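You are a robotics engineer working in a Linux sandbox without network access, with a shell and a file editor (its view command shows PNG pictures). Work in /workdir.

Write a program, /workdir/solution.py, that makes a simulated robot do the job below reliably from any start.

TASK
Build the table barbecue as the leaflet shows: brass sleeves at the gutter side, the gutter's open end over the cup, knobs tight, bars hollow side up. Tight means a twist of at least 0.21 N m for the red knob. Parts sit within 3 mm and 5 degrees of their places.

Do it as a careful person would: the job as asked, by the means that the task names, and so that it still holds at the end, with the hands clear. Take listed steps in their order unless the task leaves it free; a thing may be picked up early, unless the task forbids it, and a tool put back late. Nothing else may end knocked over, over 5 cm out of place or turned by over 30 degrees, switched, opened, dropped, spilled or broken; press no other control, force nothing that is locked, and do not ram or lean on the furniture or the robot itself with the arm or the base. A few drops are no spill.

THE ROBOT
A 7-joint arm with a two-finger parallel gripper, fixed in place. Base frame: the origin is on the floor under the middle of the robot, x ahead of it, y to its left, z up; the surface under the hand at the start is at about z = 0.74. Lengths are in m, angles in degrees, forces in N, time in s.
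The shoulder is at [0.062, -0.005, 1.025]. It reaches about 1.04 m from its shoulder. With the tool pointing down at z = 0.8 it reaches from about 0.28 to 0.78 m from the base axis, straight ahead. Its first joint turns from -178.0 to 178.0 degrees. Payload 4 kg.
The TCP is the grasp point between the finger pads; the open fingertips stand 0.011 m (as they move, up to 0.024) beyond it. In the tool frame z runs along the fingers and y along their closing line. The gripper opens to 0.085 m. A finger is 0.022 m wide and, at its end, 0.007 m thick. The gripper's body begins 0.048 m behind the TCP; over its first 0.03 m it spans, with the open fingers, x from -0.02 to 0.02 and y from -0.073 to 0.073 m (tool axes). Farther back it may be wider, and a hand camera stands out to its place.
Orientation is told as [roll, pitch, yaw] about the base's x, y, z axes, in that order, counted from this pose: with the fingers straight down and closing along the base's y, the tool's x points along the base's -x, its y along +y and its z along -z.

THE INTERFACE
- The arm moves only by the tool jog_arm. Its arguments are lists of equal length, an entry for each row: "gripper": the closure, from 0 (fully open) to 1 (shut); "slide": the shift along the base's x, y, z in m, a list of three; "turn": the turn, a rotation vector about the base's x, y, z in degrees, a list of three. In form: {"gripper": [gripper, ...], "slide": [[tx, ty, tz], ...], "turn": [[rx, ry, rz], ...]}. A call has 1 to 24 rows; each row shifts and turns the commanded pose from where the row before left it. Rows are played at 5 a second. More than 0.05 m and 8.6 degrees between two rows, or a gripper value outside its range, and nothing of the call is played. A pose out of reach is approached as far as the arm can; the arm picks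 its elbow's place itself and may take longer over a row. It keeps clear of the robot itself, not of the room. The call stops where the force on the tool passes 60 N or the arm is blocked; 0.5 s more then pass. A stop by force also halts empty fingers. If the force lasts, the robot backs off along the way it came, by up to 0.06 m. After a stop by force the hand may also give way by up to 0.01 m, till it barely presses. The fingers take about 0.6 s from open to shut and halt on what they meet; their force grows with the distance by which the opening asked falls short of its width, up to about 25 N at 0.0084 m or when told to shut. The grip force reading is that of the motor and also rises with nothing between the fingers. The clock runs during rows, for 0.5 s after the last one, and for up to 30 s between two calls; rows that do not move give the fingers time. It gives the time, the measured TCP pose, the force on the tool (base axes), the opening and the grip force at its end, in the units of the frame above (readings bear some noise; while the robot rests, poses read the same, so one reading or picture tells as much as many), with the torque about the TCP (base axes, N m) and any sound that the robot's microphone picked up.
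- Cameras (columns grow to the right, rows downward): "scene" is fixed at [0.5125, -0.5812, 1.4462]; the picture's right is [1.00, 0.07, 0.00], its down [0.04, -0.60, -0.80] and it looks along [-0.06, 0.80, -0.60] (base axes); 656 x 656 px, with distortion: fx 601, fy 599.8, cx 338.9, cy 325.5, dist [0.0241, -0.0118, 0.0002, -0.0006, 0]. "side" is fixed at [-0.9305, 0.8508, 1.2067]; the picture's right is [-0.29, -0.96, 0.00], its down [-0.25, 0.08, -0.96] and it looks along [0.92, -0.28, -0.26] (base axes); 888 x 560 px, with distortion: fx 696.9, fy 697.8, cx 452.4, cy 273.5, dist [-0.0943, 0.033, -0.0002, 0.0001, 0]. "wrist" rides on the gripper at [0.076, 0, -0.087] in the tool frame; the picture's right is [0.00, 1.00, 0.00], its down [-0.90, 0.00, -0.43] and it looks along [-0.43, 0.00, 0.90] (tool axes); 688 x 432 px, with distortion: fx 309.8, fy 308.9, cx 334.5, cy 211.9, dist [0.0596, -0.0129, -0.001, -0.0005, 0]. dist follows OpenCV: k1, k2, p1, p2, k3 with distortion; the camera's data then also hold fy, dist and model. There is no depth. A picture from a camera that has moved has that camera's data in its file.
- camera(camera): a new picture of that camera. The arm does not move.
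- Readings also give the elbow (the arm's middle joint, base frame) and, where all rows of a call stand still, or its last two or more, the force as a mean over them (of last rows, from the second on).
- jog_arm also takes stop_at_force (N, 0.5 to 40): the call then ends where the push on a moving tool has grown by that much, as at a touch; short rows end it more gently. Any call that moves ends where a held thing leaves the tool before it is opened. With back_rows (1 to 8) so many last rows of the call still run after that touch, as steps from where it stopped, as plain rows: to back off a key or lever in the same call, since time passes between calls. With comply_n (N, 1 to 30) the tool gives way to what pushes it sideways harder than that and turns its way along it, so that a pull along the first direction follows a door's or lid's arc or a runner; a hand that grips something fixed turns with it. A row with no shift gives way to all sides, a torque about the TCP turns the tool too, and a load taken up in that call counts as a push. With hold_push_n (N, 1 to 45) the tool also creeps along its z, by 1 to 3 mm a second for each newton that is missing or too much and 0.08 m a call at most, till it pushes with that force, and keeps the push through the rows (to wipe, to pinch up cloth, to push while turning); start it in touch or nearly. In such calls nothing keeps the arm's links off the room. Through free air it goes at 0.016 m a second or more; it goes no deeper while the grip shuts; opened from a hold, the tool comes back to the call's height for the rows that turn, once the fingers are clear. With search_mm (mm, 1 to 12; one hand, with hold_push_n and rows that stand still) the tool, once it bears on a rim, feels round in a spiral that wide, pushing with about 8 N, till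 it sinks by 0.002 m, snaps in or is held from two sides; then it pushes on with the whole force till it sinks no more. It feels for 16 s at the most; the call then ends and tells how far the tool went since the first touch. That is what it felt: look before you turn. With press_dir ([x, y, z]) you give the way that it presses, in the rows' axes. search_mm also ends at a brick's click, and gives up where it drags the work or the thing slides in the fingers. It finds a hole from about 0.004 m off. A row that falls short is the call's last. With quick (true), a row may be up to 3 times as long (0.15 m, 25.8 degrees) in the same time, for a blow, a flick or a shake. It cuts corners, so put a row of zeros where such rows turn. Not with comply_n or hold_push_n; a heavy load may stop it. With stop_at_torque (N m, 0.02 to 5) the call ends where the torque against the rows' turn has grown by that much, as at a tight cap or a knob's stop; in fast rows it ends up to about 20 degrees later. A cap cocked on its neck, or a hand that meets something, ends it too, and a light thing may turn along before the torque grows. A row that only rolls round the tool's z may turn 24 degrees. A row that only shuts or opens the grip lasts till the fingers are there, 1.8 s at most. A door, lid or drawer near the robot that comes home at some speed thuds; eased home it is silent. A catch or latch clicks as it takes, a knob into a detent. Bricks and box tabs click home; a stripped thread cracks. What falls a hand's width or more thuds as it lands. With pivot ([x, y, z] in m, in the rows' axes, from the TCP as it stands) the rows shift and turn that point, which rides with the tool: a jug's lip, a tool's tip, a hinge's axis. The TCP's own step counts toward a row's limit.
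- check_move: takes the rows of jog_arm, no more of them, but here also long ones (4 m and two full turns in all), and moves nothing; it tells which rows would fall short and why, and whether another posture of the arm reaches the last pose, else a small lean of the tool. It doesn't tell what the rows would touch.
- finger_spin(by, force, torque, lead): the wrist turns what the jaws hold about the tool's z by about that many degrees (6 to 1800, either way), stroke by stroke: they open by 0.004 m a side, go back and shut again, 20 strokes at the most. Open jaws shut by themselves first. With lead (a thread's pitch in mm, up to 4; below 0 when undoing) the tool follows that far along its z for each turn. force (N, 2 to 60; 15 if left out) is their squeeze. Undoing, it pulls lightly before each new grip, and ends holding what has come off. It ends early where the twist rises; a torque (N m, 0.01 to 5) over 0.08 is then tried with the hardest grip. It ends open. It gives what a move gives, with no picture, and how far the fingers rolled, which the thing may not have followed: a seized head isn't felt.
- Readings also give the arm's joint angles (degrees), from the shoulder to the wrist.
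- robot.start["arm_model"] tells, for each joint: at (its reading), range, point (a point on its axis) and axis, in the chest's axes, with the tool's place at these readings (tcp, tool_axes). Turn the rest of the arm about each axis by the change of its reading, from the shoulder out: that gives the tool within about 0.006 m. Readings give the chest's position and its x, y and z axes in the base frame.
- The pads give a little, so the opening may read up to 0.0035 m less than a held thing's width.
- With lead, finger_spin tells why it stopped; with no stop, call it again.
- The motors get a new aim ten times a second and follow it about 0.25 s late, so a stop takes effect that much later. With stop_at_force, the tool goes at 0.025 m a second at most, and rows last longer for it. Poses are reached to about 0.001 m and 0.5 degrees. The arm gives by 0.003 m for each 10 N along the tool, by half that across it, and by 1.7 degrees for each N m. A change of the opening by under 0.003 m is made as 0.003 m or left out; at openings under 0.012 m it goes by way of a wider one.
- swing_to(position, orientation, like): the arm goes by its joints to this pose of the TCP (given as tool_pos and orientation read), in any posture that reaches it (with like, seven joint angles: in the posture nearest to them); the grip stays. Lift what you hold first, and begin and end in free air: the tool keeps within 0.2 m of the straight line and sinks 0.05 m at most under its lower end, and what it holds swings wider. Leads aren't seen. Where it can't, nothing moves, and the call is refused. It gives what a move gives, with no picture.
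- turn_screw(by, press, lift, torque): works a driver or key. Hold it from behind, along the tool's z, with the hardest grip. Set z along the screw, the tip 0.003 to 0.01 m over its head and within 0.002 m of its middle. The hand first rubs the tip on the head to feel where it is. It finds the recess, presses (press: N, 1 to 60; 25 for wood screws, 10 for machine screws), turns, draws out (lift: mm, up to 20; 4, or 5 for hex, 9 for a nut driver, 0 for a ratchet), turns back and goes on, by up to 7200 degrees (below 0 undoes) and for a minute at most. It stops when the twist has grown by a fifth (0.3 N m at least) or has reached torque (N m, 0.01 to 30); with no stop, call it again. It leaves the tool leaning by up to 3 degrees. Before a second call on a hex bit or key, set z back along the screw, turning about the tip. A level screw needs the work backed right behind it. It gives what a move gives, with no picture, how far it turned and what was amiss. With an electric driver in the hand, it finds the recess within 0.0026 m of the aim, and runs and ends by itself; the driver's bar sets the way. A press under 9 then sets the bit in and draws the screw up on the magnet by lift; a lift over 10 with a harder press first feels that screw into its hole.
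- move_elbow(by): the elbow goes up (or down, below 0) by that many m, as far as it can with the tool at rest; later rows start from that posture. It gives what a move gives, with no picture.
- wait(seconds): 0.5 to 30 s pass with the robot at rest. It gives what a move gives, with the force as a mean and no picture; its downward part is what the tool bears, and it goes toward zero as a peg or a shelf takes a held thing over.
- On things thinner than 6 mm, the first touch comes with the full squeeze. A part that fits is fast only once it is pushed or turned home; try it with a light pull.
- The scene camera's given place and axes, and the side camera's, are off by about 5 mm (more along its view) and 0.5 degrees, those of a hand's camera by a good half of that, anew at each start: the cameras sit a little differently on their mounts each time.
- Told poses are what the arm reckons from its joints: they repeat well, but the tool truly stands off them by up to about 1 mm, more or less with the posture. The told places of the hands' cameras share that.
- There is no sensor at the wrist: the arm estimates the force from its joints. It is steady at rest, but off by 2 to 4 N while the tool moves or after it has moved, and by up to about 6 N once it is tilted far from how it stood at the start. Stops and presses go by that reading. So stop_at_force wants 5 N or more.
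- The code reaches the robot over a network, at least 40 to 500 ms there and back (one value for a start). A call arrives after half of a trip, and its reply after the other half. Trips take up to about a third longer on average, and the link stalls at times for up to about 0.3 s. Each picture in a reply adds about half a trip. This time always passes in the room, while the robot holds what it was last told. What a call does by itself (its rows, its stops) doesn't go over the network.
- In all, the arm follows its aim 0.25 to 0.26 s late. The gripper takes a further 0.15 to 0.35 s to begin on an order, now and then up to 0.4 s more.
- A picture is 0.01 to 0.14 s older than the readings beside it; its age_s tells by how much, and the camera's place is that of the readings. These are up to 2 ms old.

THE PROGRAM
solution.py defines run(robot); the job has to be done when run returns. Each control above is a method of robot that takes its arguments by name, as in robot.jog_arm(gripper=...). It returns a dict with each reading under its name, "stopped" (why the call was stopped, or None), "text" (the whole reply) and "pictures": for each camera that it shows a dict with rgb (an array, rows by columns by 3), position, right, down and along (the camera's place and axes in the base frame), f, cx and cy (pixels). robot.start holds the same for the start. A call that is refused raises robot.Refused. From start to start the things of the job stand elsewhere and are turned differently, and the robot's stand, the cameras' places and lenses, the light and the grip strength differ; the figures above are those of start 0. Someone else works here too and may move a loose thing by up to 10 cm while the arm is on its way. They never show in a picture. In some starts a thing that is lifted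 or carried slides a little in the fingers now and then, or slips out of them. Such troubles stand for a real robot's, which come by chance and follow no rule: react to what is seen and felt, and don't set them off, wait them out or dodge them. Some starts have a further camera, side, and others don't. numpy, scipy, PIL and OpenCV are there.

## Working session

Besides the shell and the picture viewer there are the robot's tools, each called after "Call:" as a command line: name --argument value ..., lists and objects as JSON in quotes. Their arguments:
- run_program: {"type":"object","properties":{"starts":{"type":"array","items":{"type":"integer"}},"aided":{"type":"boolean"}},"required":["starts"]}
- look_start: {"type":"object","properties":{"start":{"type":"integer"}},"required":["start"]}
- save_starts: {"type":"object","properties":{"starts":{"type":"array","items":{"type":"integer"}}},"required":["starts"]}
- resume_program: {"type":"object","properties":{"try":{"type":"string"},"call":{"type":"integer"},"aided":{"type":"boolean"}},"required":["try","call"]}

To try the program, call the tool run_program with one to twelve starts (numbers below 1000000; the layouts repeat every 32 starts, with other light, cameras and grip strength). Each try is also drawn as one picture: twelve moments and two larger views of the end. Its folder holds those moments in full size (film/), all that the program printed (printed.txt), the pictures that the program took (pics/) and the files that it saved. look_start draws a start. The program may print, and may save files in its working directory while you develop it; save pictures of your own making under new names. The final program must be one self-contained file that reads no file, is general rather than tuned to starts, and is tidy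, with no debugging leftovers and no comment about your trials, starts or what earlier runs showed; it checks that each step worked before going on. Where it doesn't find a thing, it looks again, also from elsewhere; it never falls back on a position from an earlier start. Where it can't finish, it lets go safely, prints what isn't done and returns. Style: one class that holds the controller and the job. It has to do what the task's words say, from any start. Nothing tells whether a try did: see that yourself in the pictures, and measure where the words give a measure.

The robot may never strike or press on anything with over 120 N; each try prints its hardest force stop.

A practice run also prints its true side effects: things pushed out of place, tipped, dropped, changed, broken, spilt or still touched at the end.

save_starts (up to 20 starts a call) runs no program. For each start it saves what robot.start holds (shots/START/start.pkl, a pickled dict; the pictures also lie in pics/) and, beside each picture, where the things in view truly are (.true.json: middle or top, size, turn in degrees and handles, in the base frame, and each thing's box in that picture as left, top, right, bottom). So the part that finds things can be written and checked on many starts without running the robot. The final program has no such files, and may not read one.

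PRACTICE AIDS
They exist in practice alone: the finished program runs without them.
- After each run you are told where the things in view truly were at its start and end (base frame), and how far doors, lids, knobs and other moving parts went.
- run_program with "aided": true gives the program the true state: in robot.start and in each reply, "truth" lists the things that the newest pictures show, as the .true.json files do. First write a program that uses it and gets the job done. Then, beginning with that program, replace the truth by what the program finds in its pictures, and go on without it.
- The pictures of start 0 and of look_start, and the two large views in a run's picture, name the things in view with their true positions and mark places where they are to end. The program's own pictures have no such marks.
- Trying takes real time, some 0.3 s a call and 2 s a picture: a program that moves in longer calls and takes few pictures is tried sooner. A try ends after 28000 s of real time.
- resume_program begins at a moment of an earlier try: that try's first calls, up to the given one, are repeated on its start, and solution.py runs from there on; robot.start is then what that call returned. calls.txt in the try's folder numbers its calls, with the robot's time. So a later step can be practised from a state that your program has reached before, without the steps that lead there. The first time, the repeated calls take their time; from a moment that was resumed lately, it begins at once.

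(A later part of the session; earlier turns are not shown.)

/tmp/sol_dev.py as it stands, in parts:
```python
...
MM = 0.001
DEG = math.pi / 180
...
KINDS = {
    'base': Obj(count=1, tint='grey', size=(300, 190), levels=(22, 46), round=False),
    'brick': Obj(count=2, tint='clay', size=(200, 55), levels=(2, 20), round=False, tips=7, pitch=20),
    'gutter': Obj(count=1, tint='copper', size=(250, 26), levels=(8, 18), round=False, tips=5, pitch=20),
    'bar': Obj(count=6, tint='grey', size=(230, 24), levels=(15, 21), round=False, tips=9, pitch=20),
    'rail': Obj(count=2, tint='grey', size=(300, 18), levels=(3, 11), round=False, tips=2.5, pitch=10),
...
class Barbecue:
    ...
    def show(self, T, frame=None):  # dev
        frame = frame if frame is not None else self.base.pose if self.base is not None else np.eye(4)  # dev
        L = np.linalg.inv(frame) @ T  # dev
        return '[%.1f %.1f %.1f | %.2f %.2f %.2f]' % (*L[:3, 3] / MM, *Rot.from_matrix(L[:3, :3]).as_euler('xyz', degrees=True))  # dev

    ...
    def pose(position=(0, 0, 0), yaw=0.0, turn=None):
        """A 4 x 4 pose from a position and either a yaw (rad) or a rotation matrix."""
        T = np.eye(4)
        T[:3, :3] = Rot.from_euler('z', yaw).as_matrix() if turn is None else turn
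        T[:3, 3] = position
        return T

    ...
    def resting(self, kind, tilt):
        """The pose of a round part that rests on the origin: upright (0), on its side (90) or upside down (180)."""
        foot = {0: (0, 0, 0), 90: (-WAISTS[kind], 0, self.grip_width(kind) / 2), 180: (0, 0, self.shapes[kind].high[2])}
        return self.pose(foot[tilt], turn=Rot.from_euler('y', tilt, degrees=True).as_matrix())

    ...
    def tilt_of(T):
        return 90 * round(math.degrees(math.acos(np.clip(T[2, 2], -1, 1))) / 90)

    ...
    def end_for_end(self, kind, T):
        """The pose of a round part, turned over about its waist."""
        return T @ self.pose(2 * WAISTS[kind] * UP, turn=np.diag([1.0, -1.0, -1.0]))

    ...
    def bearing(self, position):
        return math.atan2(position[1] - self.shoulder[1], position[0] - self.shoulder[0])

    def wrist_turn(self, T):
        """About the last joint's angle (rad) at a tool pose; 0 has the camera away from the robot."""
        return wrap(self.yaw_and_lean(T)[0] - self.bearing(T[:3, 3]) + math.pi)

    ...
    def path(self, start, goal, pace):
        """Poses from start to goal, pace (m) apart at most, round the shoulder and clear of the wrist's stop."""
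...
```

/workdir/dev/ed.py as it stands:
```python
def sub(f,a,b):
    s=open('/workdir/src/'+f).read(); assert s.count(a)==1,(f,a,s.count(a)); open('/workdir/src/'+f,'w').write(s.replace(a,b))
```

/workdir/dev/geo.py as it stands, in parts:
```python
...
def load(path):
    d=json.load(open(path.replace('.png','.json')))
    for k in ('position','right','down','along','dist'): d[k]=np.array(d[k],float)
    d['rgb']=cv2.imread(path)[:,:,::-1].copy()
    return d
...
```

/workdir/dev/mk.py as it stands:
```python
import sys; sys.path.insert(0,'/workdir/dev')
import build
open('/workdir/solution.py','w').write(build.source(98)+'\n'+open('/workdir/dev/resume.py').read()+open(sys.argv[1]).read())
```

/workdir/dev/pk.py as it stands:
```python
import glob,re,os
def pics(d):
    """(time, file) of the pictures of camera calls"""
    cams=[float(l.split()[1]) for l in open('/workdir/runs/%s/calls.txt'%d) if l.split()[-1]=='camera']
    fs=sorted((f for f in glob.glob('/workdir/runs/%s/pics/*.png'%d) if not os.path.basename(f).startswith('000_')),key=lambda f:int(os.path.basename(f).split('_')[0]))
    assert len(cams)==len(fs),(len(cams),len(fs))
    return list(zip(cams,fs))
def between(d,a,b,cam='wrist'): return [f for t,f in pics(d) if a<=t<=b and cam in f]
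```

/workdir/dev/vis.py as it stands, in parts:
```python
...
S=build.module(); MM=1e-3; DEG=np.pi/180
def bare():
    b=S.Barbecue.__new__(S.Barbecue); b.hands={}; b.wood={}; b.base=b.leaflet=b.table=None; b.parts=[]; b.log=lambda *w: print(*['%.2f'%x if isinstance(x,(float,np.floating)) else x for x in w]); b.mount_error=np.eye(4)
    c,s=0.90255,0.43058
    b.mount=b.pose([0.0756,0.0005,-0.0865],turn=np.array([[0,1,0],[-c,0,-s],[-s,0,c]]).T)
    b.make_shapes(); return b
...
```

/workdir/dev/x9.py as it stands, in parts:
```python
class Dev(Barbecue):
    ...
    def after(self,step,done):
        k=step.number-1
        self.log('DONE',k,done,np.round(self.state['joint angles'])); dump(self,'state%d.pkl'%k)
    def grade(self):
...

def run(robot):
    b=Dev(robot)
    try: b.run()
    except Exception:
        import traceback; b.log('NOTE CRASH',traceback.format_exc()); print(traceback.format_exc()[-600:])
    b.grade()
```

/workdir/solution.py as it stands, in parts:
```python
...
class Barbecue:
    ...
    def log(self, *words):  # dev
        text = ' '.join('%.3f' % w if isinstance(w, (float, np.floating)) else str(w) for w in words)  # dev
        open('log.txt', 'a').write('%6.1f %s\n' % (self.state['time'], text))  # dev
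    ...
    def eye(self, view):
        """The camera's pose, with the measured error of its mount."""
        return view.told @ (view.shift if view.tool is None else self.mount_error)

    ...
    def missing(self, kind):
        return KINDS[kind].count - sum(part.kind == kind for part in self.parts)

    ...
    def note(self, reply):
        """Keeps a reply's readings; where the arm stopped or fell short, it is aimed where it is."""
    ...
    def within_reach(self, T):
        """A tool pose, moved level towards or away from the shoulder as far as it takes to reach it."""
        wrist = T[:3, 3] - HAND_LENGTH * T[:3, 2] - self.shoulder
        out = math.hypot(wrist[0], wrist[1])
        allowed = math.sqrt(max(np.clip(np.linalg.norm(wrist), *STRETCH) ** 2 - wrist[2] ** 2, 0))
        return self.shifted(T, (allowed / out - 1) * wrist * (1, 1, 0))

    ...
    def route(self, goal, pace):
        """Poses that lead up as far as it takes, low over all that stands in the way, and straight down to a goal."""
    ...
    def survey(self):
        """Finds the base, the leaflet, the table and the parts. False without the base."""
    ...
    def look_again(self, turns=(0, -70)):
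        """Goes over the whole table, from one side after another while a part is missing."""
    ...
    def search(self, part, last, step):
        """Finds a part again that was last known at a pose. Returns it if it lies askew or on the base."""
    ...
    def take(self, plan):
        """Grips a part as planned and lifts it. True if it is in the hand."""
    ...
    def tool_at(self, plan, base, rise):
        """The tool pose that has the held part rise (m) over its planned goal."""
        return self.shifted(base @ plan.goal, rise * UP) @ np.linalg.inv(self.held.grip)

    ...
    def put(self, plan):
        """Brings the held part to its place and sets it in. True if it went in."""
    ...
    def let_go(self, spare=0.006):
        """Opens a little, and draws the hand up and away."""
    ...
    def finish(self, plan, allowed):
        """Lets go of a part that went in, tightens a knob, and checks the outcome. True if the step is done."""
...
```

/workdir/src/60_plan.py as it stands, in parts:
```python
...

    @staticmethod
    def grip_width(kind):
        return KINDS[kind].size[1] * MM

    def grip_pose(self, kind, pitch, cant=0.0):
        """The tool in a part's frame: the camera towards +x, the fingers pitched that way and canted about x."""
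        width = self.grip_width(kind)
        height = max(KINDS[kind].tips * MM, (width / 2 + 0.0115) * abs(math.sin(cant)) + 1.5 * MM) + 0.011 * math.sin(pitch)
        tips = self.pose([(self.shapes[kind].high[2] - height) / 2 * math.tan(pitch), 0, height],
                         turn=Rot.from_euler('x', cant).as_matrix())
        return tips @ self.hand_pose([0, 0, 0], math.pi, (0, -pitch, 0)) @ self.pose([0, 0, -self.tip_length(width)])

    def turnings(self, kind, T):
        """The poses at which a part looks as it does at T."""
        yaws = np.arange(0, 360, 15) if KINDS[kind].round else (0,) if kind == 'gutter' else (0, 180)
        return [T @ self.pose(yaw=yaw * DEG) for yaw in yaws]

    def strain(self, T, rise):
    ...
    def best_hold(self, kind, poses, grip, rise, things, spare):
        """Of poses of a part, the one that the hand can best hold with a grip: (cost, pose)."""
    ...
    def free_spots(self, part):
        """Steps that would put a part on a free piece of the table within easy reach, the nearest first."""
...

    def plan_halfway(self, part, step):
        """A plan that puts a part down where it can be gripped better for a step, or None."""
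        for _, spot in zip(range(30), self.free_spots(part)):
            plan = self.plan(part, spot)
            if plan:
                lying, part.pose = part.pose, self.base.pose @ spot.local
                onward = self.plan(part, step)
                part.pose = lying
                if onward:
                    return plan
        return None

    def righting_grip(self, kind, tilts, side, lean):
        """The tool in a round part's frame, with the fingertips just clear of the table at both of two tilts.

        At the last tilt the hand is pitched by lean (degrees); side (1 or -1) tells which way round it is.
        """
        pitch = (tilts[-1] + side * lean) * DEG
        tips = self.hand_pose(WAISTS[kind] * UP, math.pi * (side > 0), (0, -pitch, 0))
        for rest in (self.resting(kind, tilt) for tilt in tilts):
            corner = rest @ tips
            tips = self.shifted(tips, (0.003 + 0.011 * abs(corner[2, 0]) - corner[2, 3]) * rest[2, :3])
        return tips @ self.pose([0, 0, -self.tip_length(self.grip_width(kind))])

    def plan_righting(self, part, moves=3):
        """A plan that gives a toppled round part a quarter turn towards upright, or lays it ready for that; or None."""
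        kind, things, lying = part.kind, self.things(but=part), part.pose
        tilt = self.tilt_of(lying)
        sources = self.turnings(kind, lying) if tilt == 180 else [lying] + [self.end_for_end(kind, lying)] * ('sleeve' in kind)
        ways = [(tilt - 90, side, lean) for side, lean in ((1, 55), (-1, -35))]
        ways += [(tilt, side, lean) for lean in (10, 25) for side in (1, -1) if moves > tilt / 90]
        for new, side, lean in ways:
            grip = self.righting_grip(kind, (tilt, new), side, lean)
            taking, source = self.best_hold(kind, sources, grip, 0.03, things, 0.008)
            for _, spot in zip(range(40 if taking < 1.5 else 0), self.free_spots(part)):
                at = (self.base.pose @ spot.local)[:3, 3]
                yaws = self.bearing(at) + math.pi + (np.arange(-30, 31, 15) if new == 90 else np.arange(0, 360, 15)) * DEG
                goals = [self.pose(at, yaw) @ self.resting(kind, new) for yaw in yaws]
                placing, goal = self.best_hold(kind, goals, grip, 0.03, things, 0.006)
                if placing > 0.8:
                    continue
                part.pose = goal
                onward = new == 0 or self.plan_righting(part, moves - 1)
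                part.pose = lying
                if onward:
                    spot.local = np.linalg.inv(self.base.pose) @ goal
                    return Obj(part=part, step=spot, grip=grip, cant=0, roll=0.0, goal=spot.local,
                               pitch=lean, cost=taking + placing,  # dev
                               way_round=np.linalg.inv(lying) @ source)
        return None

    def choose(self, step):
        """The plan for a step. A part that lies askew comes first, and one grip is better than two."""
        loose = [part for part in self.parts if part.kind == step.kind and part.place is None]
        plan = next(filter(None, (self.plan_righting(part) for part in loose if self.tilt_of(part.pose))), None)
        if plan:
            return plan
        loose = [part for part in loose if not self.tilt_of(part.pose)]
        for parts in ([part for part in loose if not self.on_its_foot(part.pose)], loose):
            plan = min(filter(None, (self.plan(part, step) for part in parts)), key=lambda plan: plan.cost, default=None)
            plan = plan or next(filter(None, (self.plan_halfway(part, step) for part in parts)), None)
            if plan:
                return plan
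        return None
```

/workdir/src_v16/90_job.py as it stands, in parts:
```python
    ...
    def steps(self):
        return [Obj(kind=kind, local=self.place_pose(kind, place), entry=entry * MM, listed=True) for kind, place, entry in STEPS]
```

```bash
cd /workdir && python - <<'E'
s=open('src/60_plan.py').read()
a=s.index("    def plan_righting"); b=s.index("    def choose")
s=s[:a]+'''    def plan_righting(self, part, moves=3):
        """A plan that gives a toppled round part a quarter turn towards upright, or lays it ready for that; or None."""
        kind, things, lying = part.kind, self.things(but=part), part.pose
        tilt = self.tilt_of(lying)
        sources = self.turnings(kind, lying) if tilt == 180 else [lying] + [self.end_for_end(kind, lying)] * ('sleeve' in kind)
        ways = [(tilt - 90, 1, 55), (tilt - 90, -1, -35)]
        ways += [(tilt, side, lean) for lean in (0, 20) for side in (1, -1) if moves > tilt / 90]
        plans = []
        for new, side, lean in ways:
            grip = self.righting_grip(kind, (tilt, new), side, lean)
            cost, source = self.best_hold(kind, sources, grip, 0.03, things, 0.008)
            if source is not None:
                plans.append(Obj(cost=cost + 0.6 * (new == tilt), part=part, grip=grip, cant=0, roll=0.0, tilt=new,
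                                 pitch=lean,  # dev
                                 way_round=np.linalg.inv(lying) @ source))
        for plan in sorted(plans, key=lambda plan: plan.cost):
            for _, plan.step in zip(range(40), self.free_spots(part)):
                at = (self.base.pose @ plan.step.local)[:3, 3]
                yaws = self.bearing(at) + np.arange(165, 196 if plan.tilt == 90 else 525, 15) * DEG
                goals = [self.pose(at, yaw) @ self.resting(kind, plan.tilt) for yaw in yaws]
                cost, part.pose = self.best_hold(kind, goals, plan.grip, 0.03, things, 0.006)
                if cost < 0.8 and (plan.tilt == 0 or self.plan_righting(part, moves - 1)):
                    plan.goal = plan.step.local = np.linalg.inv(self.base.pose) @ part.pose
                    part.pose = lying
                    return plan
                part.pose = lying
        return None

'''+s[b:]
open('src/60_plan.py','w').write(s)
E
cat > /tmp/a.py <<'E'
import sys,time; sys.path.insert(0,'/workdir/dev')
from vis import *
import pk,pickle
b=bare()
st=pickle.load(open('runs/019_start70/state0.pkl','rb')); b.__dict__.update(st)
b.shoulder=np.array([0.062,-0.005,1.025]); b.state={'time':0}
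rng=np.random.default_rng(0)
for p in [p for p in b.parts if S.KINDS[p.kind].round]*2:
    home=p.pose; tilt=180 if p.kind=='knob' and rng.random()<0.4 else 90
    p.pose=b.pose(home[:3,3],rng.uniform(0,6.28))@b.resting(p.kind,tilt)
    o='%s %d %s:'%(p.kind,tilt,b.show(home)[:14])
    for k in range(4):
        t=time.time(); pl=b.plan_righting(p)
        if not pl: o+=' NONE %.1fs'%(time.time()-t); break
        T0=p.pose@pl.way_round@pl.grip; T1=b.base.pose@pl.goal@pl.grip
        o+=' ->%d lean%d c%.1f w%.0f/%.0f d%.0f %.1fs'%(pl.tilt,pl.pitch,pl.cost,b.wrist_turn(T0)/DEG,b.wrist_turn(T1)/DEG,np.linalg.norm((T1-T0)[:3,3])/MM,time.time()-t)
        p.pose=b.base.pose@pl.goal
        if not b.tilt_of(p.pose): break
    print(o); p.pose=home
E
python /tmp/a.py
```

```text
black sleeve 90 [54.6 -241.4 0: ->90 lean0 c0.6 w-4/-0 d256 1.2s ->90 lean20 c0.8 w-0/15 d2 1.0s ->90 lean20 c0.6 w15/15 d0 0.9s ->90 lean20 c0.6 w15/15 d0 0.9s
brass sleeve 90 [-154.2 -255.1: ->90 lean0 c0.6 w12/-15 d130 1.4s ->90 lean20 c0.6 w-15/-15 d0 1.4s ->90 lean20 c0.6 w-15/-15 d0 1.5s ->90 lean20 c0.6 w-15/-15 d0 1.5s
brass sleeve 90 [-93.1 -235.3 : ->0 lean55 c0.1 w117/-77 d283 0.4s
knob 180 [7.9 -267.8 0.: NONE 133.2s
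knob 90 [-123.4 -176.2: ->90 lean20 c0.6 w-37/0 d35 1.0s ->90 lean0 c0.6 w0/0 d0 1.0s ->90 lean0 c0.6 w0/0 d0 0.9s ->90 lean0 c0.6 w0/0 d0 0.9s
knob 90 [326.3 -15.8 0: ->90 lean0 c0.6 w-6/-0 d84 0.3s ->90 lean0 c0.6 w-0/-0 d25 0.4s ->90 lean20 c0.9 w-0/15 d2 0.4s ->90 lean20 c0.6 w15/15 d0 0.4s
black sleeve 90 [171.4 -246.2 : ->0 lean55 c0.0 w-54/62 d189 0.1s
cup 90 [316.4 -87.6 0: ->0 lean55 c0.1 w-86/76 d18 0.1s
knob 180 [123.5 -263.1 : NONE 115.6s
black sleeve 90 [54.6 -241.4 0: ->90 lean0 c0.6 w-41/-0 d256 0.6s ->90 lean20 c0.8 w-0/15 d2 0.9s ->90 lean20 c0.6 w15/15 d0 0.8s ->90 lean20 c0.6 w15/15 d0 0.8s
brass sleeve 90 [-154.2 -255.1: ->90 lean0 c0.6 w-2/-15 d130 1.3s ->90 lean20 c0.6 w-15/-15 d0 1.3s ->90 lean20 c0.6 w-15/-15 d0 1.3s ->90 lean20 c0.6 w-15/-15 d0 1.3s
brass sleeve 90 [-93.1 -235.3 : ->90 lean0 c0.6 w-12/-15 d124 1.3s ->90 lean20 c0.6 w-15/-15 d0 1.3s ->90 lean20 c0.6 w-15/-15 d0 1.4s ->90 lean20 c0.6 w-15/-15 d0 1.4s
knob 90 [7.9 -267.8 0.: ->90 lean0 c0.8 w-47/-0 d308 0.5s ->90 lean20 c0.9 w-0/15 d2 0.4s ->90 lean20 c0.6 w15/15 d0 0.4s ->90 lean20 c0.6 w15/15 d0 0.4s
knob 180 [-123.4 -176.2: NONE 137.1s
knob 180 [326.3 -15.8 0: NONE 96.4s
black sleeve 90 [171.4 -246.2 : ->90 lean0 c0.6 w29/-0 d203 1.0s ->90 lean20 c0.8 w-0/15 d2 1.0s ->90 lean20 c0.6 w15/15 d0 0.9s ->90 lean20 c0.6 w15/15 d0 0.9s
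cup 90 [316.4 -87.6 0: ->90 lean0 c0.6 w33/0 d21 0.2s ->90 lean0 c0.6 w0/0 d0 0.2s ->90 lean0 c0.6 w0/0 d0 0.2s ->90 lean0 c0.6 w0/0 d0 0.2s
knob 90 [123.5 -263.1 : ->0 lean55 c0.1 w96/61 d238 0.1s
```

```bash
cd /workdir && python - <<'E'
import sys; sys.path.insert(0,'dev')
from ed import sub
sub('60_plan.py',"""np.arange(165, 196 if plan.tilt == 90 else 525, 15) * DEG""","""np.array([-105, -90, 90, 105] if plan.tilt == 90 else range(0, 360, 15)) * DEG""")
sub('60_plan.py',"zip(range(40), self.free_spots(part)):\n                at","zip(range(25), self.free_spots(part)):\n                at")
E
python /tmp/a.py
```

```text
black sleeve 90 [54.6 -241.4 0: ->90 lean0 c0.6 w-4/-90 d256 0.2s ->0 lean55 c0.1 w-89/62 d12 0.1s
brass sleeve 90 [-154.2 -255.1: ->90 lean0 c0.6 w12/105 d130 0.5s ->0 lean55 c0.5 w103/47 d91 0.5s
brass sleeve 90 [-93.1 -235.3 : ->0 lean55 c0.1 w117/-77 d283 0.4s
knob 180 [7.9 -267.8 0.: ->90 lean55 c0.0 w63/92 d344 0.5s ->90 lean0 c0.7 w90/-90 d25 0.1s ->0 lean55 c0.1 w-89/61 d8 0.1s
knob 90 [-123.4 -176.2: ->90 lean20 c0.6 w-37/-76 d42 0.3s ->0 lean55 c0.5 w104/-62 d26 0.2s
knob 90 [326.3 -15.8 0: ->90 lean0 c0.6 w-6/75 d84 0.1s ->0 lean55 c0.1 w-104/61 d25 0.1s
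black sleeve 90 [171.4 -246.2 : ->0 lean55 c0.0 w-54/62 d189 0.1s
cup 90 [316.4 -87.6 0: ->0 lean55 c0.1 w-86/76 d18 0.1s
knob 180 [123.5 -263.1 : ->90 lean55 c0.1 w86/92 d286 0.3s ->90 lean0 c0.7 w90/-90 d0 0.1s ->0 lean55 c0.1 w-89/31 d14 0.1s
black sleeve 90 [54.6 -241.4 0: ->90 lean0 c0.6 w-41/75 d256 0.1s ->0 lean55 c0.1 w-104/62 d10 0.1s
brass sleeve 90 [-154.2 -255.1: ->90 lean0 c0.6 w-2/105 d130 0.5s ->0 lean55 c0.5 w103/47 d91 0.5s
brass sleeve 90 [-93.1 -235.3 : ->90 lean0 c0.6 w-12/105 d124 0.5s ->0 lean55 c0.5 w103/-77 d270 0.5s
knob 90 [7.9 -267.8 0.: ->90 lean0 c0.8 w-47/75 d308 0.2s ->0 lean55 c0.1 w-104/61 d6 0.1s
knob 180 [-123.4 -176.2: ->90 lean55 c0.1 w106/-92 d277 0.5s ->0 lean55 c0.5 w-89/-76 d26 0.1s
knob 180 [326.3 -15.8 0: ->90 lean55 c0.1 w-81/92 d121 0.2s ->90 lean0 c0.7 w90/-90 d0 0.1s ->0 lean55 c0.1 w-89/31 d14 0.1s
black sleeve 90 [171.4 -246.2 : ->90 lean0 c0.6 w29/-90 d203 0.1s ->0 lean55 c0.1 w-89/62 d12 0.1s
cup 90 [316.4 -87.6 0: ->90 lean0 c0.6 w33/-75 d21 0.1s ->90 lean20 c0.7 w-76/-76 d0 0.1s ->90 lean20 c0.7 w-76/-76 d0 0.1s ->90 lean20 c0.7 w-76/-76 d0 0.1s
knob 90 [123.5 -263.1 : ->0 lean55 c0.1 w96/61 d238 0.1s
```

```bash
cd /workdir && python - <<'E'
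s=open('src/60_plan.py').read()
a=s.index("    def plan_righting"); b=s.index("    def choose")
s=s[:a]+'''    def plan_righting(self, part, relay=True):
        """A plan that gives a toppled round part a quarter turn towards upright, or lays it ready for that; or None."""
        kind, things, lying = part.kind, self.things(but=part), part.pose
        tilt = self.tilt_of(lying)
        sources = self.turnings(kind, lying) if tilt == 180 else [lying] + [self.end_for_end(kind, lying)] * ('sleeve' in kind)
        ways = [(tilt - 90, 1, 55), (tilt - 90, -1, -35)] + [(tilt, side, lean) for lean in (0, 20) for side in (1, -1)] * relay
        plans = []
        for new, side, lean in ways:
            grip = self.righting_grip(kind, (tilt, new), side, lean)
            cost, source = self.best_hold(kind, sources, grip, 0.03, things, 0.008)
            if cost < (math.inf if relay else 0.5):
                plans.append(Obj(cost=cost + 0.7 * (new == tilt), part=part, grip=grip, cant=0, roll=0.0, tilt=new,
                                 pitch=lean,  # dev
                                 way_round=np.linalg.inv(lying) @ source))
        for plan in sorted(plans, key=lambda plan: plan.cost):
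            for _, plan.step in zip(range(25), self.free_spots(part)):
                at = (self.base.pose @ plan.step.local)[:3, 3]
                yaws = self.bearing(at) + np.array([-105, -90, 90, 105] if plan.tilt == 90 else range(0, 360, 15)) * DEG
                goals = [self.pose(at, yaw) @ self.resting(kind, plan.tilt) for yaw in yaws]
                cost, goal = self.best_hold(kind, goals, plan.grip, 0.03, things, 0.006)
                if cost < 0.8 and (plan.tilt != tilt or self.ready(part, goal, lambda: self.plan_righting(part, False))):
                    plan.goal = plan.step.local = np.linalg.inv(self.base.pose) @ goal
                    return plan
        return None

'''+s[b:]
a=s.index("    def plan_halfway"); b=s.index("    def righting_grip")
s=s[:a]+'''    @staticmethod
    def ready(part, T, planner):
        """Whether a planner would find a plan if a part lay at pose T."""
        lying, part.pose = part.pose, T
        plan = planner()
        part.pose = lying
        return plan is not None

    def plan_halfway(self, part, step):
        """A plan that puts a part down where it can be gripped better for a step, or None."""
        for _, spot in zip(range(30), self.free_spots(part)):
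            plan = self.plan(part, spot)
            if plan and self.ready(part, self.base.pose @ spot.local, lambda: self.plan(part, step)):
                return plan
        return None

'''+s[b:]
open('src/60_plan.py','w').write(s)
E
python /tmp/a.py
cat > dev/x10.py <<'E'

exec(open('/workdir/dev/x9.py').read().split('def run(robot)')[0])
class Drop(Dev):
    def lay(self,part,new,rng):
        kind,things=part.kind,self.things(but=part); tilt=self.tilt_of(part.pose)
        sources=self.turnings(kind,part.pose) if tilt!=90 else [part.pose]
        for side,lean in ((1,55),(-1,-35)):
            grip=self.righting_grip(kind,(new,tilt),side,lean)
            c,source=self.best_hold(kind,sources,grip,0.03,things,0.008)
            if c>1: continue
            for _,spot in zip(range(25),self.free_spots(part)):
                at=(self.base.pose@spot.local)[:3,3]
                yaws=self.bearing(at)+rng.permutation(np.arange(0,360,15))*DEG
                for yaw in yaws[:6]:
                    c,goal=self.best_hold(kind,[self.pose(at,yaw)@self.resting(kind,new)],grip,0.03,things,0.006)
                    if c<0.8:
                        spot.local=np.linalg.inv(self.base.pose)@goal
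                        return Obj(part=part,step=spot,grip=grip,cant=0,roll=0.0,goal=spot.local,pitch=lean,cost=c,tilt=new,way_round=np.linalg.inv(part.pose)@source)
    def do(self,plan,name):
        self.log('STEP',name[:3]+plan.part.kind[:3],self.show(plan.goal,np.eye(4)),'pitch',abs(plan.pitch),'roll',plan.tilt,'cost',plan.cost,'from',self.show(plan.part.pose))
        t=self.take(plan); self.log('NOTE j',np.round(self.state['joint angles']).astype(int))
        ok=t and self.put(plan); self.log('NOTE j',np.round(self.state['joint angles']).astype(int))
        if ok: self.finish(plan,1)
        else:
            self.log('FAILED',self.width/MM,self.state['stopped']); last=self.tool@self.held.grip if self.held else plan.part.pose; self.let_go(); self.search(plan.part,last,self.steps[0])
        return ok
    def recover(self,kind):
        for _ in range(5):
            ps=[p for p in self.parts if p.kind==kind and self.tilt_of(p.pose)]
            self.log('NOTE state',kind,'missing',self.missing(kind),[(self.tilt_of(p.pose),self.show(p.pose)[:14]) for p in ps])
            if not ps: return
            plan=self.plan_righting(ps[0])
            if not plan: self.log('NO PLAN'); return
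            self.do(plan,'up')
    def build(self):
        self.survey(); rng=np.random.default_rng(int(abs(self.base.pose[0,3])*1e5))
        kinds=list(rng.permutation(['knob','knob','knob','cup','brass sleeve','black sleeve']))
        for n,kind in enumerate(kinds):
            kind=str(kind)
            ps=[p for p in self.parts if p.kind==kind and not self.tilt_of(p.pose)]
            if not ps: continue
            part=ps[rng.integers(len(ps))]; step=[s for s in self.steps if s.kind==kind][0]
            if n%2==0:
                plan=self.plan(part,step)
                if not plan: continue
                self.log('STEP drp'+kind[:3],self.show(plan.goal,np.eye(4)),'pitch',plan.pitch,'roll 0')
                if not self.take(plan): self.let_go(); self.search(part,part.pose,step); continue
                goal=self.within_reach(self.tool_at(plan,self.base.pose,step.entry+0.02)); poses=[]
                for g in self.route(goal,0.018): poses+=self.path(poses[-1] if poses else self.aim,g,0.03)
                k=int(rng.integers(3,9)); chain=[self.aim]+poses[:k+4]; st=list(zip(chain,chain[1:])); self.aim=chain[-1]
                self.note(self.robot.jog_arm(gripper=[self.closure]*k+[self.closure-0.22]*(len(st)-k),slide=[(b[:3,3]-a[:3,3]).tolist() for a,b in st],turn=[Rot.from_matrix(b[:3,:3]@a[:3,:3].T).as_rotvec(degrees=True).tolist() for a,b in st]))
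                self.closure-=0.22
                last=self.tool@self.held.grip; self.log('NOTE dropped',self.show(chain[min(k+2,len(chain)-1)]@self.held.grip))
                self.let_go(); self.search(part,last,step)
            else:
                for new in (90,180)[:1+(kind=='knob')]:
                    plan=self.lay(part,new,rng)
                    if not plan or not self.do(plan,'lay'): break
                if any(p is part for p in self.parts): self.search(part,part.pose,step)
            self.recover(kind)
        self.look_again((0,)); self.log('NOTE end',[(p.kind,self.tilt_of(p.pose)) for p in self.parts if self.tilt_of(p.pose)])
def run(robot):
    b=Drop(robot)
    try: b.build()
    except Exception:
        import traceback; b.log('NOTE CRASH',traceback.format_exc()); print(traceback.format_exc()[-600:])
E
python - <<'E'
s=open('/workdir/dev/x10.py').read().replace("exec(open('/workdir/dev/x9.py').read().split('def run(robot)')[0])",open('/workdir/dev/x9.py').read().split('def run(robot)')[0]); open('/workdir/dev/x10.py','w').write(s)
E
python dev/mk.py dev/x10.py && python -m py_compile solution.py
```

```text
black sleeve 90 [54.6 -241.4 0: ->90 lean0 c0.7 w-4/-90 d256 0.2s ->0 lean55 c0.1 w-89/62 d12 0.1s
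brass sleeve 90 [-154.2 -255.1: ->90 lean0 c0.7 w12/-105 d37 0.4s ->0 lean55 c0.3 w-103/47 d10 0.3s
brass sleeve 90 [-93.1 -235.3 : ->0 lean55 c0.1 w117/-77 d283 0.4s
knob 180 [7.9 -267.8 0.: ->90 lean55 c0.0 w63/92 d344 0.4s ->90 lean0 c0.8 w90/-90 d25 0.1s ->0 lean55 c0.1 w-89/61 d8 0.1s
knob 90 [-123.4 -176.2: ->0 lean55 c0.7 w142/-62 d26 0.2s
knob 90 [326.3 -15.8 0: ->90 lean0 c0.7 w-6/75 d84 0.1s ->0 lean55 c0.1 w-104/61 d25 0.1s
black sleeve 90 [171.4 -246.2 : ->0 lean55 c0.0 w-54/62 d189 0.1s
cup 90 [316.4 -87.6 0: ->0 lean55 c0.1 w-86/76 d18 0.1s
knob 180 [123.5 -263.1 : ->90 lean55 c0.1 w86/92 d286 0.2s ->90 lean0 c0.8 w90/-90 d0 0.1s ->0 lean55 c0.1 w-89/31 d14 0.1s
black sleeve 90 [54.6 -241.4 0: ->90 lean0 c0.7 w-41/75 d256 0.1s ->0 lean55 c0.1 w-104/62 d10 0.1s
brass sleeve 90 [-154.2 -255.1: ->90 lean0 c0.7 w-2/-105 d37 0.4s ->0 lean55 c0.3 w-103/47 d10 0.3s
brass sleeve 90 [-93.1 -235.3 : ->90 lean0 c0.7 w-12/-90 d368 0.3s ->0 lean55 c0.1 w-88/62 d10 0.1s
knob 90 [7.9 -267.8 0.: ->90 lean0 c0.9 w-47/75 d308 0.2s ->0 lean55 c0.1 w-104/61 d6 0.1s
knob 180 [-123.4 -176.2: ->90 lean55 c0.1 w106/-92 d277 0.5s ->0 lean55 c0.5 w-89/-76 d26 0.1s
knob 180 [326.3 -15.8 0: ->90 lean55 c0.1 w-81/92 d121 0.1s ->90 lean0 c0.8 w90/-90 d0 0.1s ->0 lean55 c0.1 w-89/31 d14 0.1s
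black sleeve 90 [171.4 -246.2 : ->90 lean0 c0.7 w29/-90 d203 0.1s ->0 lean55 c0.1 w-89/62 d12 0.1s
cup 90 [316.4 -87.6 0: ->90 lean0 c0.7 w33/75 d36 0.1s ->0 lean55 c0.1 w-104/-76 d18 0.1s
knob 90 [123.5 -263.1 : ->0 lean55 c0.1 w96/61 d238 0.1s
```

Call:
run_program --starts '[0,1,2,3,4,6]' --aided true

```text
start 0: the program ran to its end; ended at 837 s after 392 calls; force stops 0; side effects: none; picture: runs/020_start0/film.png
truly, at the start (base frame, m): firebrick middle [0.531, 0.184, 0.751], turned 42.0 degrees; firebrick middle [0.628, 0.124, 0.751], turned 54.0 degrees; fat cup middle [0.767, 0.257, 0.757], turned 20.0 degrees; fat gutter middle [0.304, 0.382, 0.75], turned -45.0 degrees; notched rail middle [0.773, 0.02, 0.748], turned -125.0 degrees; short brass sleeve middle [0.165, 0.404, 0.751], turned 41.0 degrees; short brass sleeve middle [0.267, 0.338, 0.751], turned 5.0 degrees; notched rail middle [0.716, 0.076, 0.748], turned 42.0 degrees; long black sleeve middle [0.288, 0.25, 0.756], turned -8.0 degrees; long black sleeve middle [0.447, 0.29, 0.756], turned -81.0 degrees; grill bar middle [0.216, 0.524, 0.751], turned -45.0 degrees; grill bar middle [0.198, 0.569, 0.751], turned -46.0 degrees; grill bar middle [0.167, 0.61, 0.751], turned -48.0 degrees; grill bar middle [0.119, 0.638, 0.751], turned -43.0 degrees; grill bar middle [0.103, 0.719, 0.751], turned -53.0 degrees; grill bar middle [0.041, 0.784, 0.751], turned 134.0 degrees
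truly, at the end (base frame, m): firebrick middle [0.531, 0.184, 0.751], turned 42.0 degrees; firebrick middle [0.628, 0.124, 0.751], turned 54.0 degrees; fat cup middle [0.737, 0.255, 0.757], turned 26.0 degrees; fat gutter middle [0.305, 0.383, 0.75], turned -44.0 degrees; notched rail middle [0.773, 0.02, 0.748], turned -125.0 degrees; short brass sleeve middle [0.165, 0.404, 0.751], turned 41.0 degrees; short brass sleeve middle [0.301, 0.478, 0.751], turned 145.0 degrees; notched rail middle [0.716, 0.076, 0.748], turned 42.0 degrees; long black sleeve middle [0.407, 0.407, 0.756], turned 56.0 degrees; long black sleeve middle [0.447, 0.29, 0.756], turned -81.0 degrees; grill bar middle [0.216, 0.524, 0.751], turned -45.0 degrees; grill bar middle [0.198, 0.569, 0.751], turned -46.0 degrees; grill bar middle [0.167, 0.61, 0.751], turned -48.0 degrees; grill bar middle [0.119, 0.638, 0.751], turned -43.0 degrees; grill bar middle [0.103, 0.719, 0.751], turned -53.0 degrees; grill bar middle [0.041, 0.784, 0.751], turned 134.0 degrees
solution.py:1716: UserWarning: Gimbal lock detected. Setting third angle to zero since it is not possible to uniquely determine all angles.
  if not plan or not self.do(plan,'lay'): break
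solution.py:969: UserWarning: Gimbal lock detected. Setting third angle to zero since it is not possible to uniquely determine all angles.
  self.find_parts(views, *(bounds + [[-0.01], [0.01]]).T)
solution.py:1718: UserWarning: Gimbal lock detected. Setting third angle to zero since it is not possible to uniquely determine all angles.
  self.recover(kind)
solution.py:1692: UserWarning: Gimbal lock detected. Setting third angle to zero since it is not possible to uniquely determine all angles.
  self.do(plan,'up')

start 1: the program ran to its end; ended at 590 s after 346 calls; force stops 0; side effects: none; picture: runs/020_start1/film.png
truly, at the start (base frame, m): firebrick middle [0.522, 0.131, 0.751], turned 47.0 degrees; firebrick middle [0.578, 0.035, 0.751], turned 44.0 degrees; fat cup middle [0.743, 0.193, 0.757], turned 118.0 degrees; fat gutter middle [0.337, 0.262, 0.75], turned -45.0 degrees; notched rail middle [0.647, 0.021, 0.748], turned 45.0 degrees; short brass sleeve middle [0.182, 0.291, 0.751], turned -131.0 degrees; short brass sleeve middle [0.19, 0.348, 0.751], turned 143.0 degrees; notched rail middle [0.706, -0.079, 0.748], turned 13.0 degrees; long black sleeve middle [0.375, 0.161, 0.756], turned 28.0 degrees; long black sleeve middle [0.442, 0.145, 0.756], turned 36.0 degrees; grill bar middle [0.22, 0.457, 0.751], turned -44.0 degrees; grill bar middle [0.202, 0.513, 0.751], turned -43.0 degrees; grill bar middle [0.122, 0.497, 0.751], turned -44.0 degrees; grill bar middle [0.09, 0.534, 0.751], turned -41.0 degrees; grill bar middle [0.071, 0.599, 0.751], turned -45.0 degrees; grill bar middle [0.008, 0.659, 0.751], turned -51.0 degrees
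truly, at the end (base frame, m): firebrick middle [0.522, 0.131, 0.751], turned 47.0 degrees; firebrick middle [0.578, 0.035, 0.751], turned 44.0 degrees; fat cup middle [0.695, 0.217, 0.757], turned 126.0 degrees; fat gutter middle [0.337, 0.262, 0.75], turned -45.0 degrees; notched rail middle [0.647, 0.021, 0.748], turned 45.0 degrees; short brass sleeve middle [0.182, 0.291, 0.751], turned -131.0 degrees; short brass sleeve middle [-0.018, 0.475, 0.751], turned 47.0 degrees; notched rail middle [0.706, -0.079, 0.748], turned 13.0 degrees; long black sleeve middle [0.283, 0.388, 0.756], turned -98.0 degrees; long black sleeve middle [0.442, 0.145, 0.756], turned 36.0 degrees; grill bar middle [0.22, 0.457, 0.751], turned -44.0 degrees; grill bar middle [0.202, 0.513, 0.751], turned -43.0 degrees; grill bar middle [0.122, 0.497, 0.751], turned -44.0 degrees; grill bar middle [0.09, 0.534, 0.751], turned -41.0 degrees; grill bar middle [0.071, 0.599, 0.751], turned -45.0 degrees; grill bar middle [0.008, 0.659, 0.751], turned -51.0 degrees
solution.py:1716: UserWarning: Gimbal lock detected. Setting third angle to zero since it is not possible to uniquely determine all angles.
  if not plan or not self.do(plan,'lay'): break
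solution.py:969: UserWarning: Gimbal lock detected. Setting third angle to zero since it is not possible to uniquely determine all angles.
  self.find_parts(views, *(bounds + [[-0.01], [0.01]]).T)
solution.py:1718: UserWarning: Gimbal lock detected. Setting third angle to zero since it is not possible to uniquely determine all angles.
  self.recover(kind)
solution.py:1692: UserWarning: Gimbal lock detected. Setting third angle to zero since it is not possible to uniquely determine all angles.
  self.do(plan,'up')

start 2: the program ran to its end; ended at 1120 s after 500 calls; force stops 0; side effects: none; picture: runs/020_start2/film.png
truly, at the start (base frame, m): firebrick middle [0.53, 0.213, 0.751], turned 46.0 degrees; firebrick middle [0.617, 0.166, 0.751], turned 46.0 degrees; fat cup middle [0.794, 0.338, 0.757], turned 167.0 degrees; fat gutter middle [0.354, 0.371, 0.75], turned -39.0 degrees; notched rail middle [0.739, 0.157, 0.748], turned 44.0 degrees; short brass sleeve middle [0.186, 0.479, 0.751], turned 5.0 degrees; short brass sleeve middle [0.247, 0.339, 0.751], turned -63.0 degrees; notched rail middle [0.791, 0.061, 0.748], turned 57.0 degrees; long black sleeve middle [0.351, 0.286, 0.756], turned -29.0 degrees; long black sleeve middle [0.463, 0.236, 0.756], turned -73.0 degrees; grill bar middle [0.307, 0.603, 0.751], turned -48.0 degrees; grill bar middle [0.203, 0.581, 0.751], turned -41.0 degrees; grill bar middle [0.158, 0.603, 0.751], turned -44.0 degrees; grill bar middle [0.122, 0.639, 0.751], turned -46.0 degrees; grill bar middle [0.111, 0.714, 0.751], turned -55.0 degrees; grill bar middle [0.016, 0.764, 0.751], turned 116.0 degrees
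truly, at the end (base frame, m): firebrick middle [0.53, 0.213, 0.751], turned 46.0 degrees; firebrick middle [0.617, 0.166, 0.751], turned 46.0 degrees; fat cup middle [0.637, -0.035, 0.757], turned -139.0 degrees; fat gutter middle [0.355, 0.372, 0.75], turned -39.0 degrees; notched rail middle [0.739, 0.157, 0.748], turned 44.0 degrees; short brass sleeve middle [0.186, 0.479, 0.751], turned 5.0 degrees; short brass sleeve middle [0.302, 0.447, 0.751], turned -41.0 degrees; notched rail middle [0.791, 0.061, 0.748], turned 57.0 degrees; long black sleeve middle [0.229, 0.477, 0.756], turned 18.0 degrees; long black sleeve middle [0.463, 0.236, 0.756], turned -73.0 degrees; grill bar middle [0.307, 0.603, 0.751], turned -48.0 degrees; grill bar middle [0.203, 0.581, 0.751], turned -41.0 degrees; grill bar middle [0.158, 0.603, 0.751], turned -44.0 degrees; grill bar middle [0.122, 0.639, 0.751], turned -46.0 degrees; grill bar middle [0.111, 0.714, 0.751], turned -55.0 degrees; grill bar middle [0.016, 0.764, 0.751], turned 116.0 degrees
solution.py:1716: UserWarning: Gimbal lock detected. Setting third angle to zero since it is not possible to uniquely determine all angles.
  if not plan or not self.do(plan,'lay'): break
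solution.py:969: UserWarning: Gimbal lock detected. Setting third angle to zero since it is not possible to uniquely determine all angles.
  self.find_parts(views, *(bounds + [[-0.01], [0.01]]).T)
solution.py:1718: UserWarning: Gimbal lock detected. Setting third angle to zero since it is not possible to uniquely determine all angles.
  self.recover(kind)
solution.py:1692: UserWarning: Gimbal lock detected. Setting third angle to zero since it is not possible to uniquely determine all angles.
  self.do(plan,'up')

start 3: the program ran to its end; ended at 531 s after 260 calls; force stops 0; side effects: none; picture: runs/020_start3/film.png
truly, at the start (base frame, m): firebrick middle [0.664, 0.191, 0.751], turned 43.0 degrees; firebrick middle [0.733, 0.122, 0.751], turned 43.0 degrees; fat cup middle [0.843, 0.285, 0.757], turned 83.0 degrees; fat gutter middle [0.479, 0.315, 0.75], turned -48.0 degrees; notched rail middle [0.788, 0.091, 0.748], turned 45.0 degrees; short brass sleeve middle [0.306, 0.389, 0.751], turned 162.0 degrees; short brass sleeve middle [0.382, 0.272, 0.751], turned 153.0 degrees; notched rail middle [0.957, 0.15, 0.748], turned 47.0 degrees; long black sleeve middle [0.405, 0.319, 0.756], turned -24.0 degrees; long black sleeve middle [0.528, 0.156, 0.756], turned -59.0 degrees; grill bar middle [0.318, 0.493, 0.751], turned -45.0 degrees; grill bar middle [0.3, 0.539, 0.751], turned -47.0 degrees; grill bar middle [0.26, 0.568, 0.751], turned -45.0 degrees; grill bar middle [0.228, 0.603, 0.751], turned -46.0 degrees; grill bar middle [0.182, 0.634, 0.751], turned -39.0 degrees; grill bar middle [0.121, 0.691, 0.751], turned -57.0 degrees
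truly, at the end (base frame, m): firebrick middle [0.664, 0.191, 0.751], turned 43.0 degrees; firebrick middle [0.733, 0.122, 0.751], turned 43.0 degrees; fat cup middle [0.843, 0.285, 0.757], turned 83.0 degrees; fat gutter middle [0.479, 0.315, 0.75], turned -48.0 degrees; notched rail middle [0.788, 0.091, 0.748], turned 45.0 degrees; short brass sleeve middle [0.336, 0.443, 0.751], turned -144.0 degrees; short brass sleeve middle [0.382, 0.272, 0.751], turned 153.0 degrees; notched rail middle [0.957, 0.15, 0.748], turned 47.0 degrees; long black sleeve middle [0.405, 0.319, 0.756], turned -24.0 degrees; long black sleeve middle [0.544, 0.187, 0.756], turned -47.0 degrees; grill bar middle [0.318, 0.493, 0.751], turned -45.0 degrees; grill bar middle [0.3, 0.539, 0.751], turned -47.0 degrees; grill bar middle [0.26, 0.568, 0.751], turned -45.0 degrees; grill bar middle [0.228, 0.603, 0.751], turned -46.0 degrees; grill bar middle [0.182, 0.634, 0.751], turned -39.0 degrees; grill bar middle [0.121, 0.691, 0.751], turned -57.0 degrees
solution.py:1716: UserWarning: Gimbal lock detected. Setting third angle to zero since it is not possible to uniquely determine all angles.
  if not plan or not self.do(plan,'lay'): break
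solution.py:969: UserWarning: Gimbal lock detected. Setting third angle to zero since it is not possible to uniquely determine all angles.
  self.find_parts(views, *(bounds + [[-0.01], [0.01]]).T)
solution.py:1718: UserWarning: Gimbal lock detected. Setting third angle to zero since it is not possible to uniquely determine all angles.
  self.recover(kind)
solution.py:1692: UserWarning: Gimbal lock detected. Setting third angle to zero since it is not possible to uniquely determine all angles.
  self.do(plan,'up')

start 4: the program ran to its end; ended at 964 s after 515 calls; force stops 0; side effects: none; picture: runs/020_start4/film.png
truly, at the start (base frame, m): firebrick middle [0.533, 0.129, 0.751], turned 42.0 degrees; firebrick middle [0.585, 0.054, 0.751], turned 45.0 degrees; fat cup middle [0.784, 0.228, 0.757], turned -27.0 degrees; fat gutter middle [0.368, 0.271, 0.75], turned -45.0 degrees; notched rail middle [0.707, 0.078, 0.748], turned 44.0 degrees; short brass sleeve middle [0.231, 0.365, 0.751], turned 56.0 degrees; short brass sleeve middle [0.303, 0.259, 0.751], turned 87.0 degrees; notched rail middle [0.79, 0.018, 0.748], turned 47.0 degrees; long black sleeve middle [0.365, 0.213, 0.756], turned -32.0 degrees; long black sleeve middle [0.428, 0.115, 0.756], turned -56.0 degrees; grill bar middle [0.206, 0.446, 0.751], turned 138.0 degrees; grill bar middle [0.193, 0.497, 0.751], turned -46.0 degrees; grill bar middle [0.211, 0.582, 0.751], turned -47.0 degrees; grill bar middle [0.126, 0.566, 0.751], turned -47.0 degrees; grill bar middle [0.1, 0.617, 0.751], turned -44.0 degrees; grill bar middle [0.045, 0.687, 0.751], turned -27.0 degrees
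truly, at the end (base frame, m): firebrick middle [0.533, 0.129, 0.751], turned 42.0 degrees; firebrick middle [0.585, 0.054, 0.751], turned 45.0 degrees; fat cup middle [0.619, -0.087, 0.757], turned -36.0 degrees; fat gutter middle [0.368, 0.271, 0.75], turned -45.0 degrees; notched rail middle [0.707, 0.078, 0.748], turned 44.0 degrees; short brass sleeve middle [0.231, 0.365, 0.751], turned 56.0 degrees; short brass sleeve middle [0.319, 0.426, 0.751], turned -144.0 degrees; notched rail middle [0.79, 0.018, 0.748], turned 47.0 degrees; long black sleeve middle [0.386, 0.299, 0.756], turned -35.0 degrees; long black sleeve middle [0.428, 0.115, 0.756], turned -56.0 degrees; grill bar middle [0.206, 0.446, 0.751], turned 138.0 degrees; grill bar middle [0.193, 0.497, 0.751], turned -46.0 degrees; grill bar middle [0.211, 0.582, 0.751], turned -47.0 degrees; grill bar middle [0.126, 0.566, 0.751], turned -47.0 degrees; grill bar middle [0.1, 0.617, 0.751], turned -44.0 degrees; grill bar middle [0.045, 0.687, 0.751], turned -27.0 degrees
solution.py:1692: UserWarning: Gimbal lock detected. Setting third angle to zero since it is not possible to uniquely determine all angles.
  self.do(plan,'up')
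solution.py:1718: UserWarning: Gimbal lock detected. Setting third angle to zero since it is not possible to uniquely determine all angles.
  self.recover(kind)
solution.py:1716: UserWarning: Gimbal lock detected. Setting third angle to zero since it is not possible to uniquely determine all angles.
  if not plan or not self.do(plan,'lay'): break
solution.py:969: UserWarning: Gimbal lock detected. Setting third angle to zero since it is not possible to uniquely determine all angles.
  self.find_parts(views, *(bounds + [[-0.01], [0.01]]).T)

start 6: the program ran to its end; ended at 517 s after 274 calls; force stops 0; side effects: none; picture: runs/020_start6/film.png
truly, at the start (base frame, m): firebrick middle [0.447, 0.185, 0.751], turned 41.0 degrees; firebrick middle [0.671, -0.022, 0.751], turned 49.0 degrees; fat cup middle [0.55, 0.173, 0.757], turned 64.0 degrees; fat gutter middle [0.282, 0.299, 0.75], turned 135.0 degrees; notched rail middle [0.603, 0.101, 0.748], turned 45.0 degrees; short brass sleeve middle [0.1, 0.389, 0.751], turned -76.0 degrees; short brass sleeve middle [0.156, 0.359, 0.751], turned 141.0 degrees; notched rail middle [0.696, 0.1, 0.748], turned 47.0 degrees; long black sleeve middle [0.257, 0.251, 0.756], turned -49.0 degrees; long black sleeve middle [0.335, 0.164, 0.756], turned -64.0 degrees; grill bar middle [0.135, 0.511, 0.751], turned -47.0 degrees; grill bar middle [0.087, 0.532, 0.751], turned -46.0 degrees; grill bar middle [0.03, 0.552, 0.751], turned -47.0 degrees; grill bar middle [0.05, 0.649, 0.751], turned -50.0 degrees; grill bar middle [-0.056, 0.664, 0.751], turned 148.0 degrees; grill bar middle [-0.088, 0.746, 0.751], turned -50.0 degrees
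truly, at the end (base frame, m): firebrick middle [0.447, 0.185, 0.751], turned 41.0 degrees; firebrick middle [0.671, -0.022, 0.751], turned 49.0 degrees; fat cup middle [0.548, 0.159, 0.757], turned 63.0 degrees; fat gutter middle [0.282, 0.298, 0.75], turned 135.0 degrees; notched rail middle [0.603, 0.101, 0.748], turned 45.0 degrees; short brass sleeve middle [0.1, 0.389, 0.751], turned -76.0 degrees; short brass sleeve middle [0.171, 0.383, 0.751], turned 151.0 degrees; notched rail middle [0.696, 0.1, 0.748], turned 47.0 degrees; long black sleeve middle [0.257, 0.251, 0.756], turned -49.0 degrees; long black sleeve middle [0.532, 0.108, 0.756], turned -100.0 degrees; grill bar middle [0.135, 0.511, 0.751], turned -47.0 degrees; grill bar middle [0.087, 0.532, 0.751], turned -46.0 degrees; grill bar middle [0.03, 0.552, 0.751], turned -47.0 degrees; grill bar middle [0.05, 0.649, 0.751], turned -50.0 degrees; grill bar middle [-0.056, 0.664, 0.751], turned 148.0 degrees; grill bar middle [-0.088, 0.746, 0.751], turned -50.0 degrees
solution.py:1716: UserWarning: Gimbal lock detected. Setting third angle to zero since it is not possible to uniquely determine all angles.
  if not plan or not self.do(plan,'lay'): break
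solution.py:969: UserWarning: Gimbal lock detected. Setting third angle to zero since it is not possible to uniquely determine all angles.
  self.find_parts(views, *(bounds + [[-0.01], [0.01]]).T)
solution.py:1718: UserWarning: Gimbal lock detected. Setting third angle to zero since it is not possible to uniquely determine all angles.
  self.recover(kind)
solution.py:1692: UserWarning: Gimbal lock detected. Setting third angle to zero since it is not possible to uniquely determine all angles.
  self.do(plan,'up')
```

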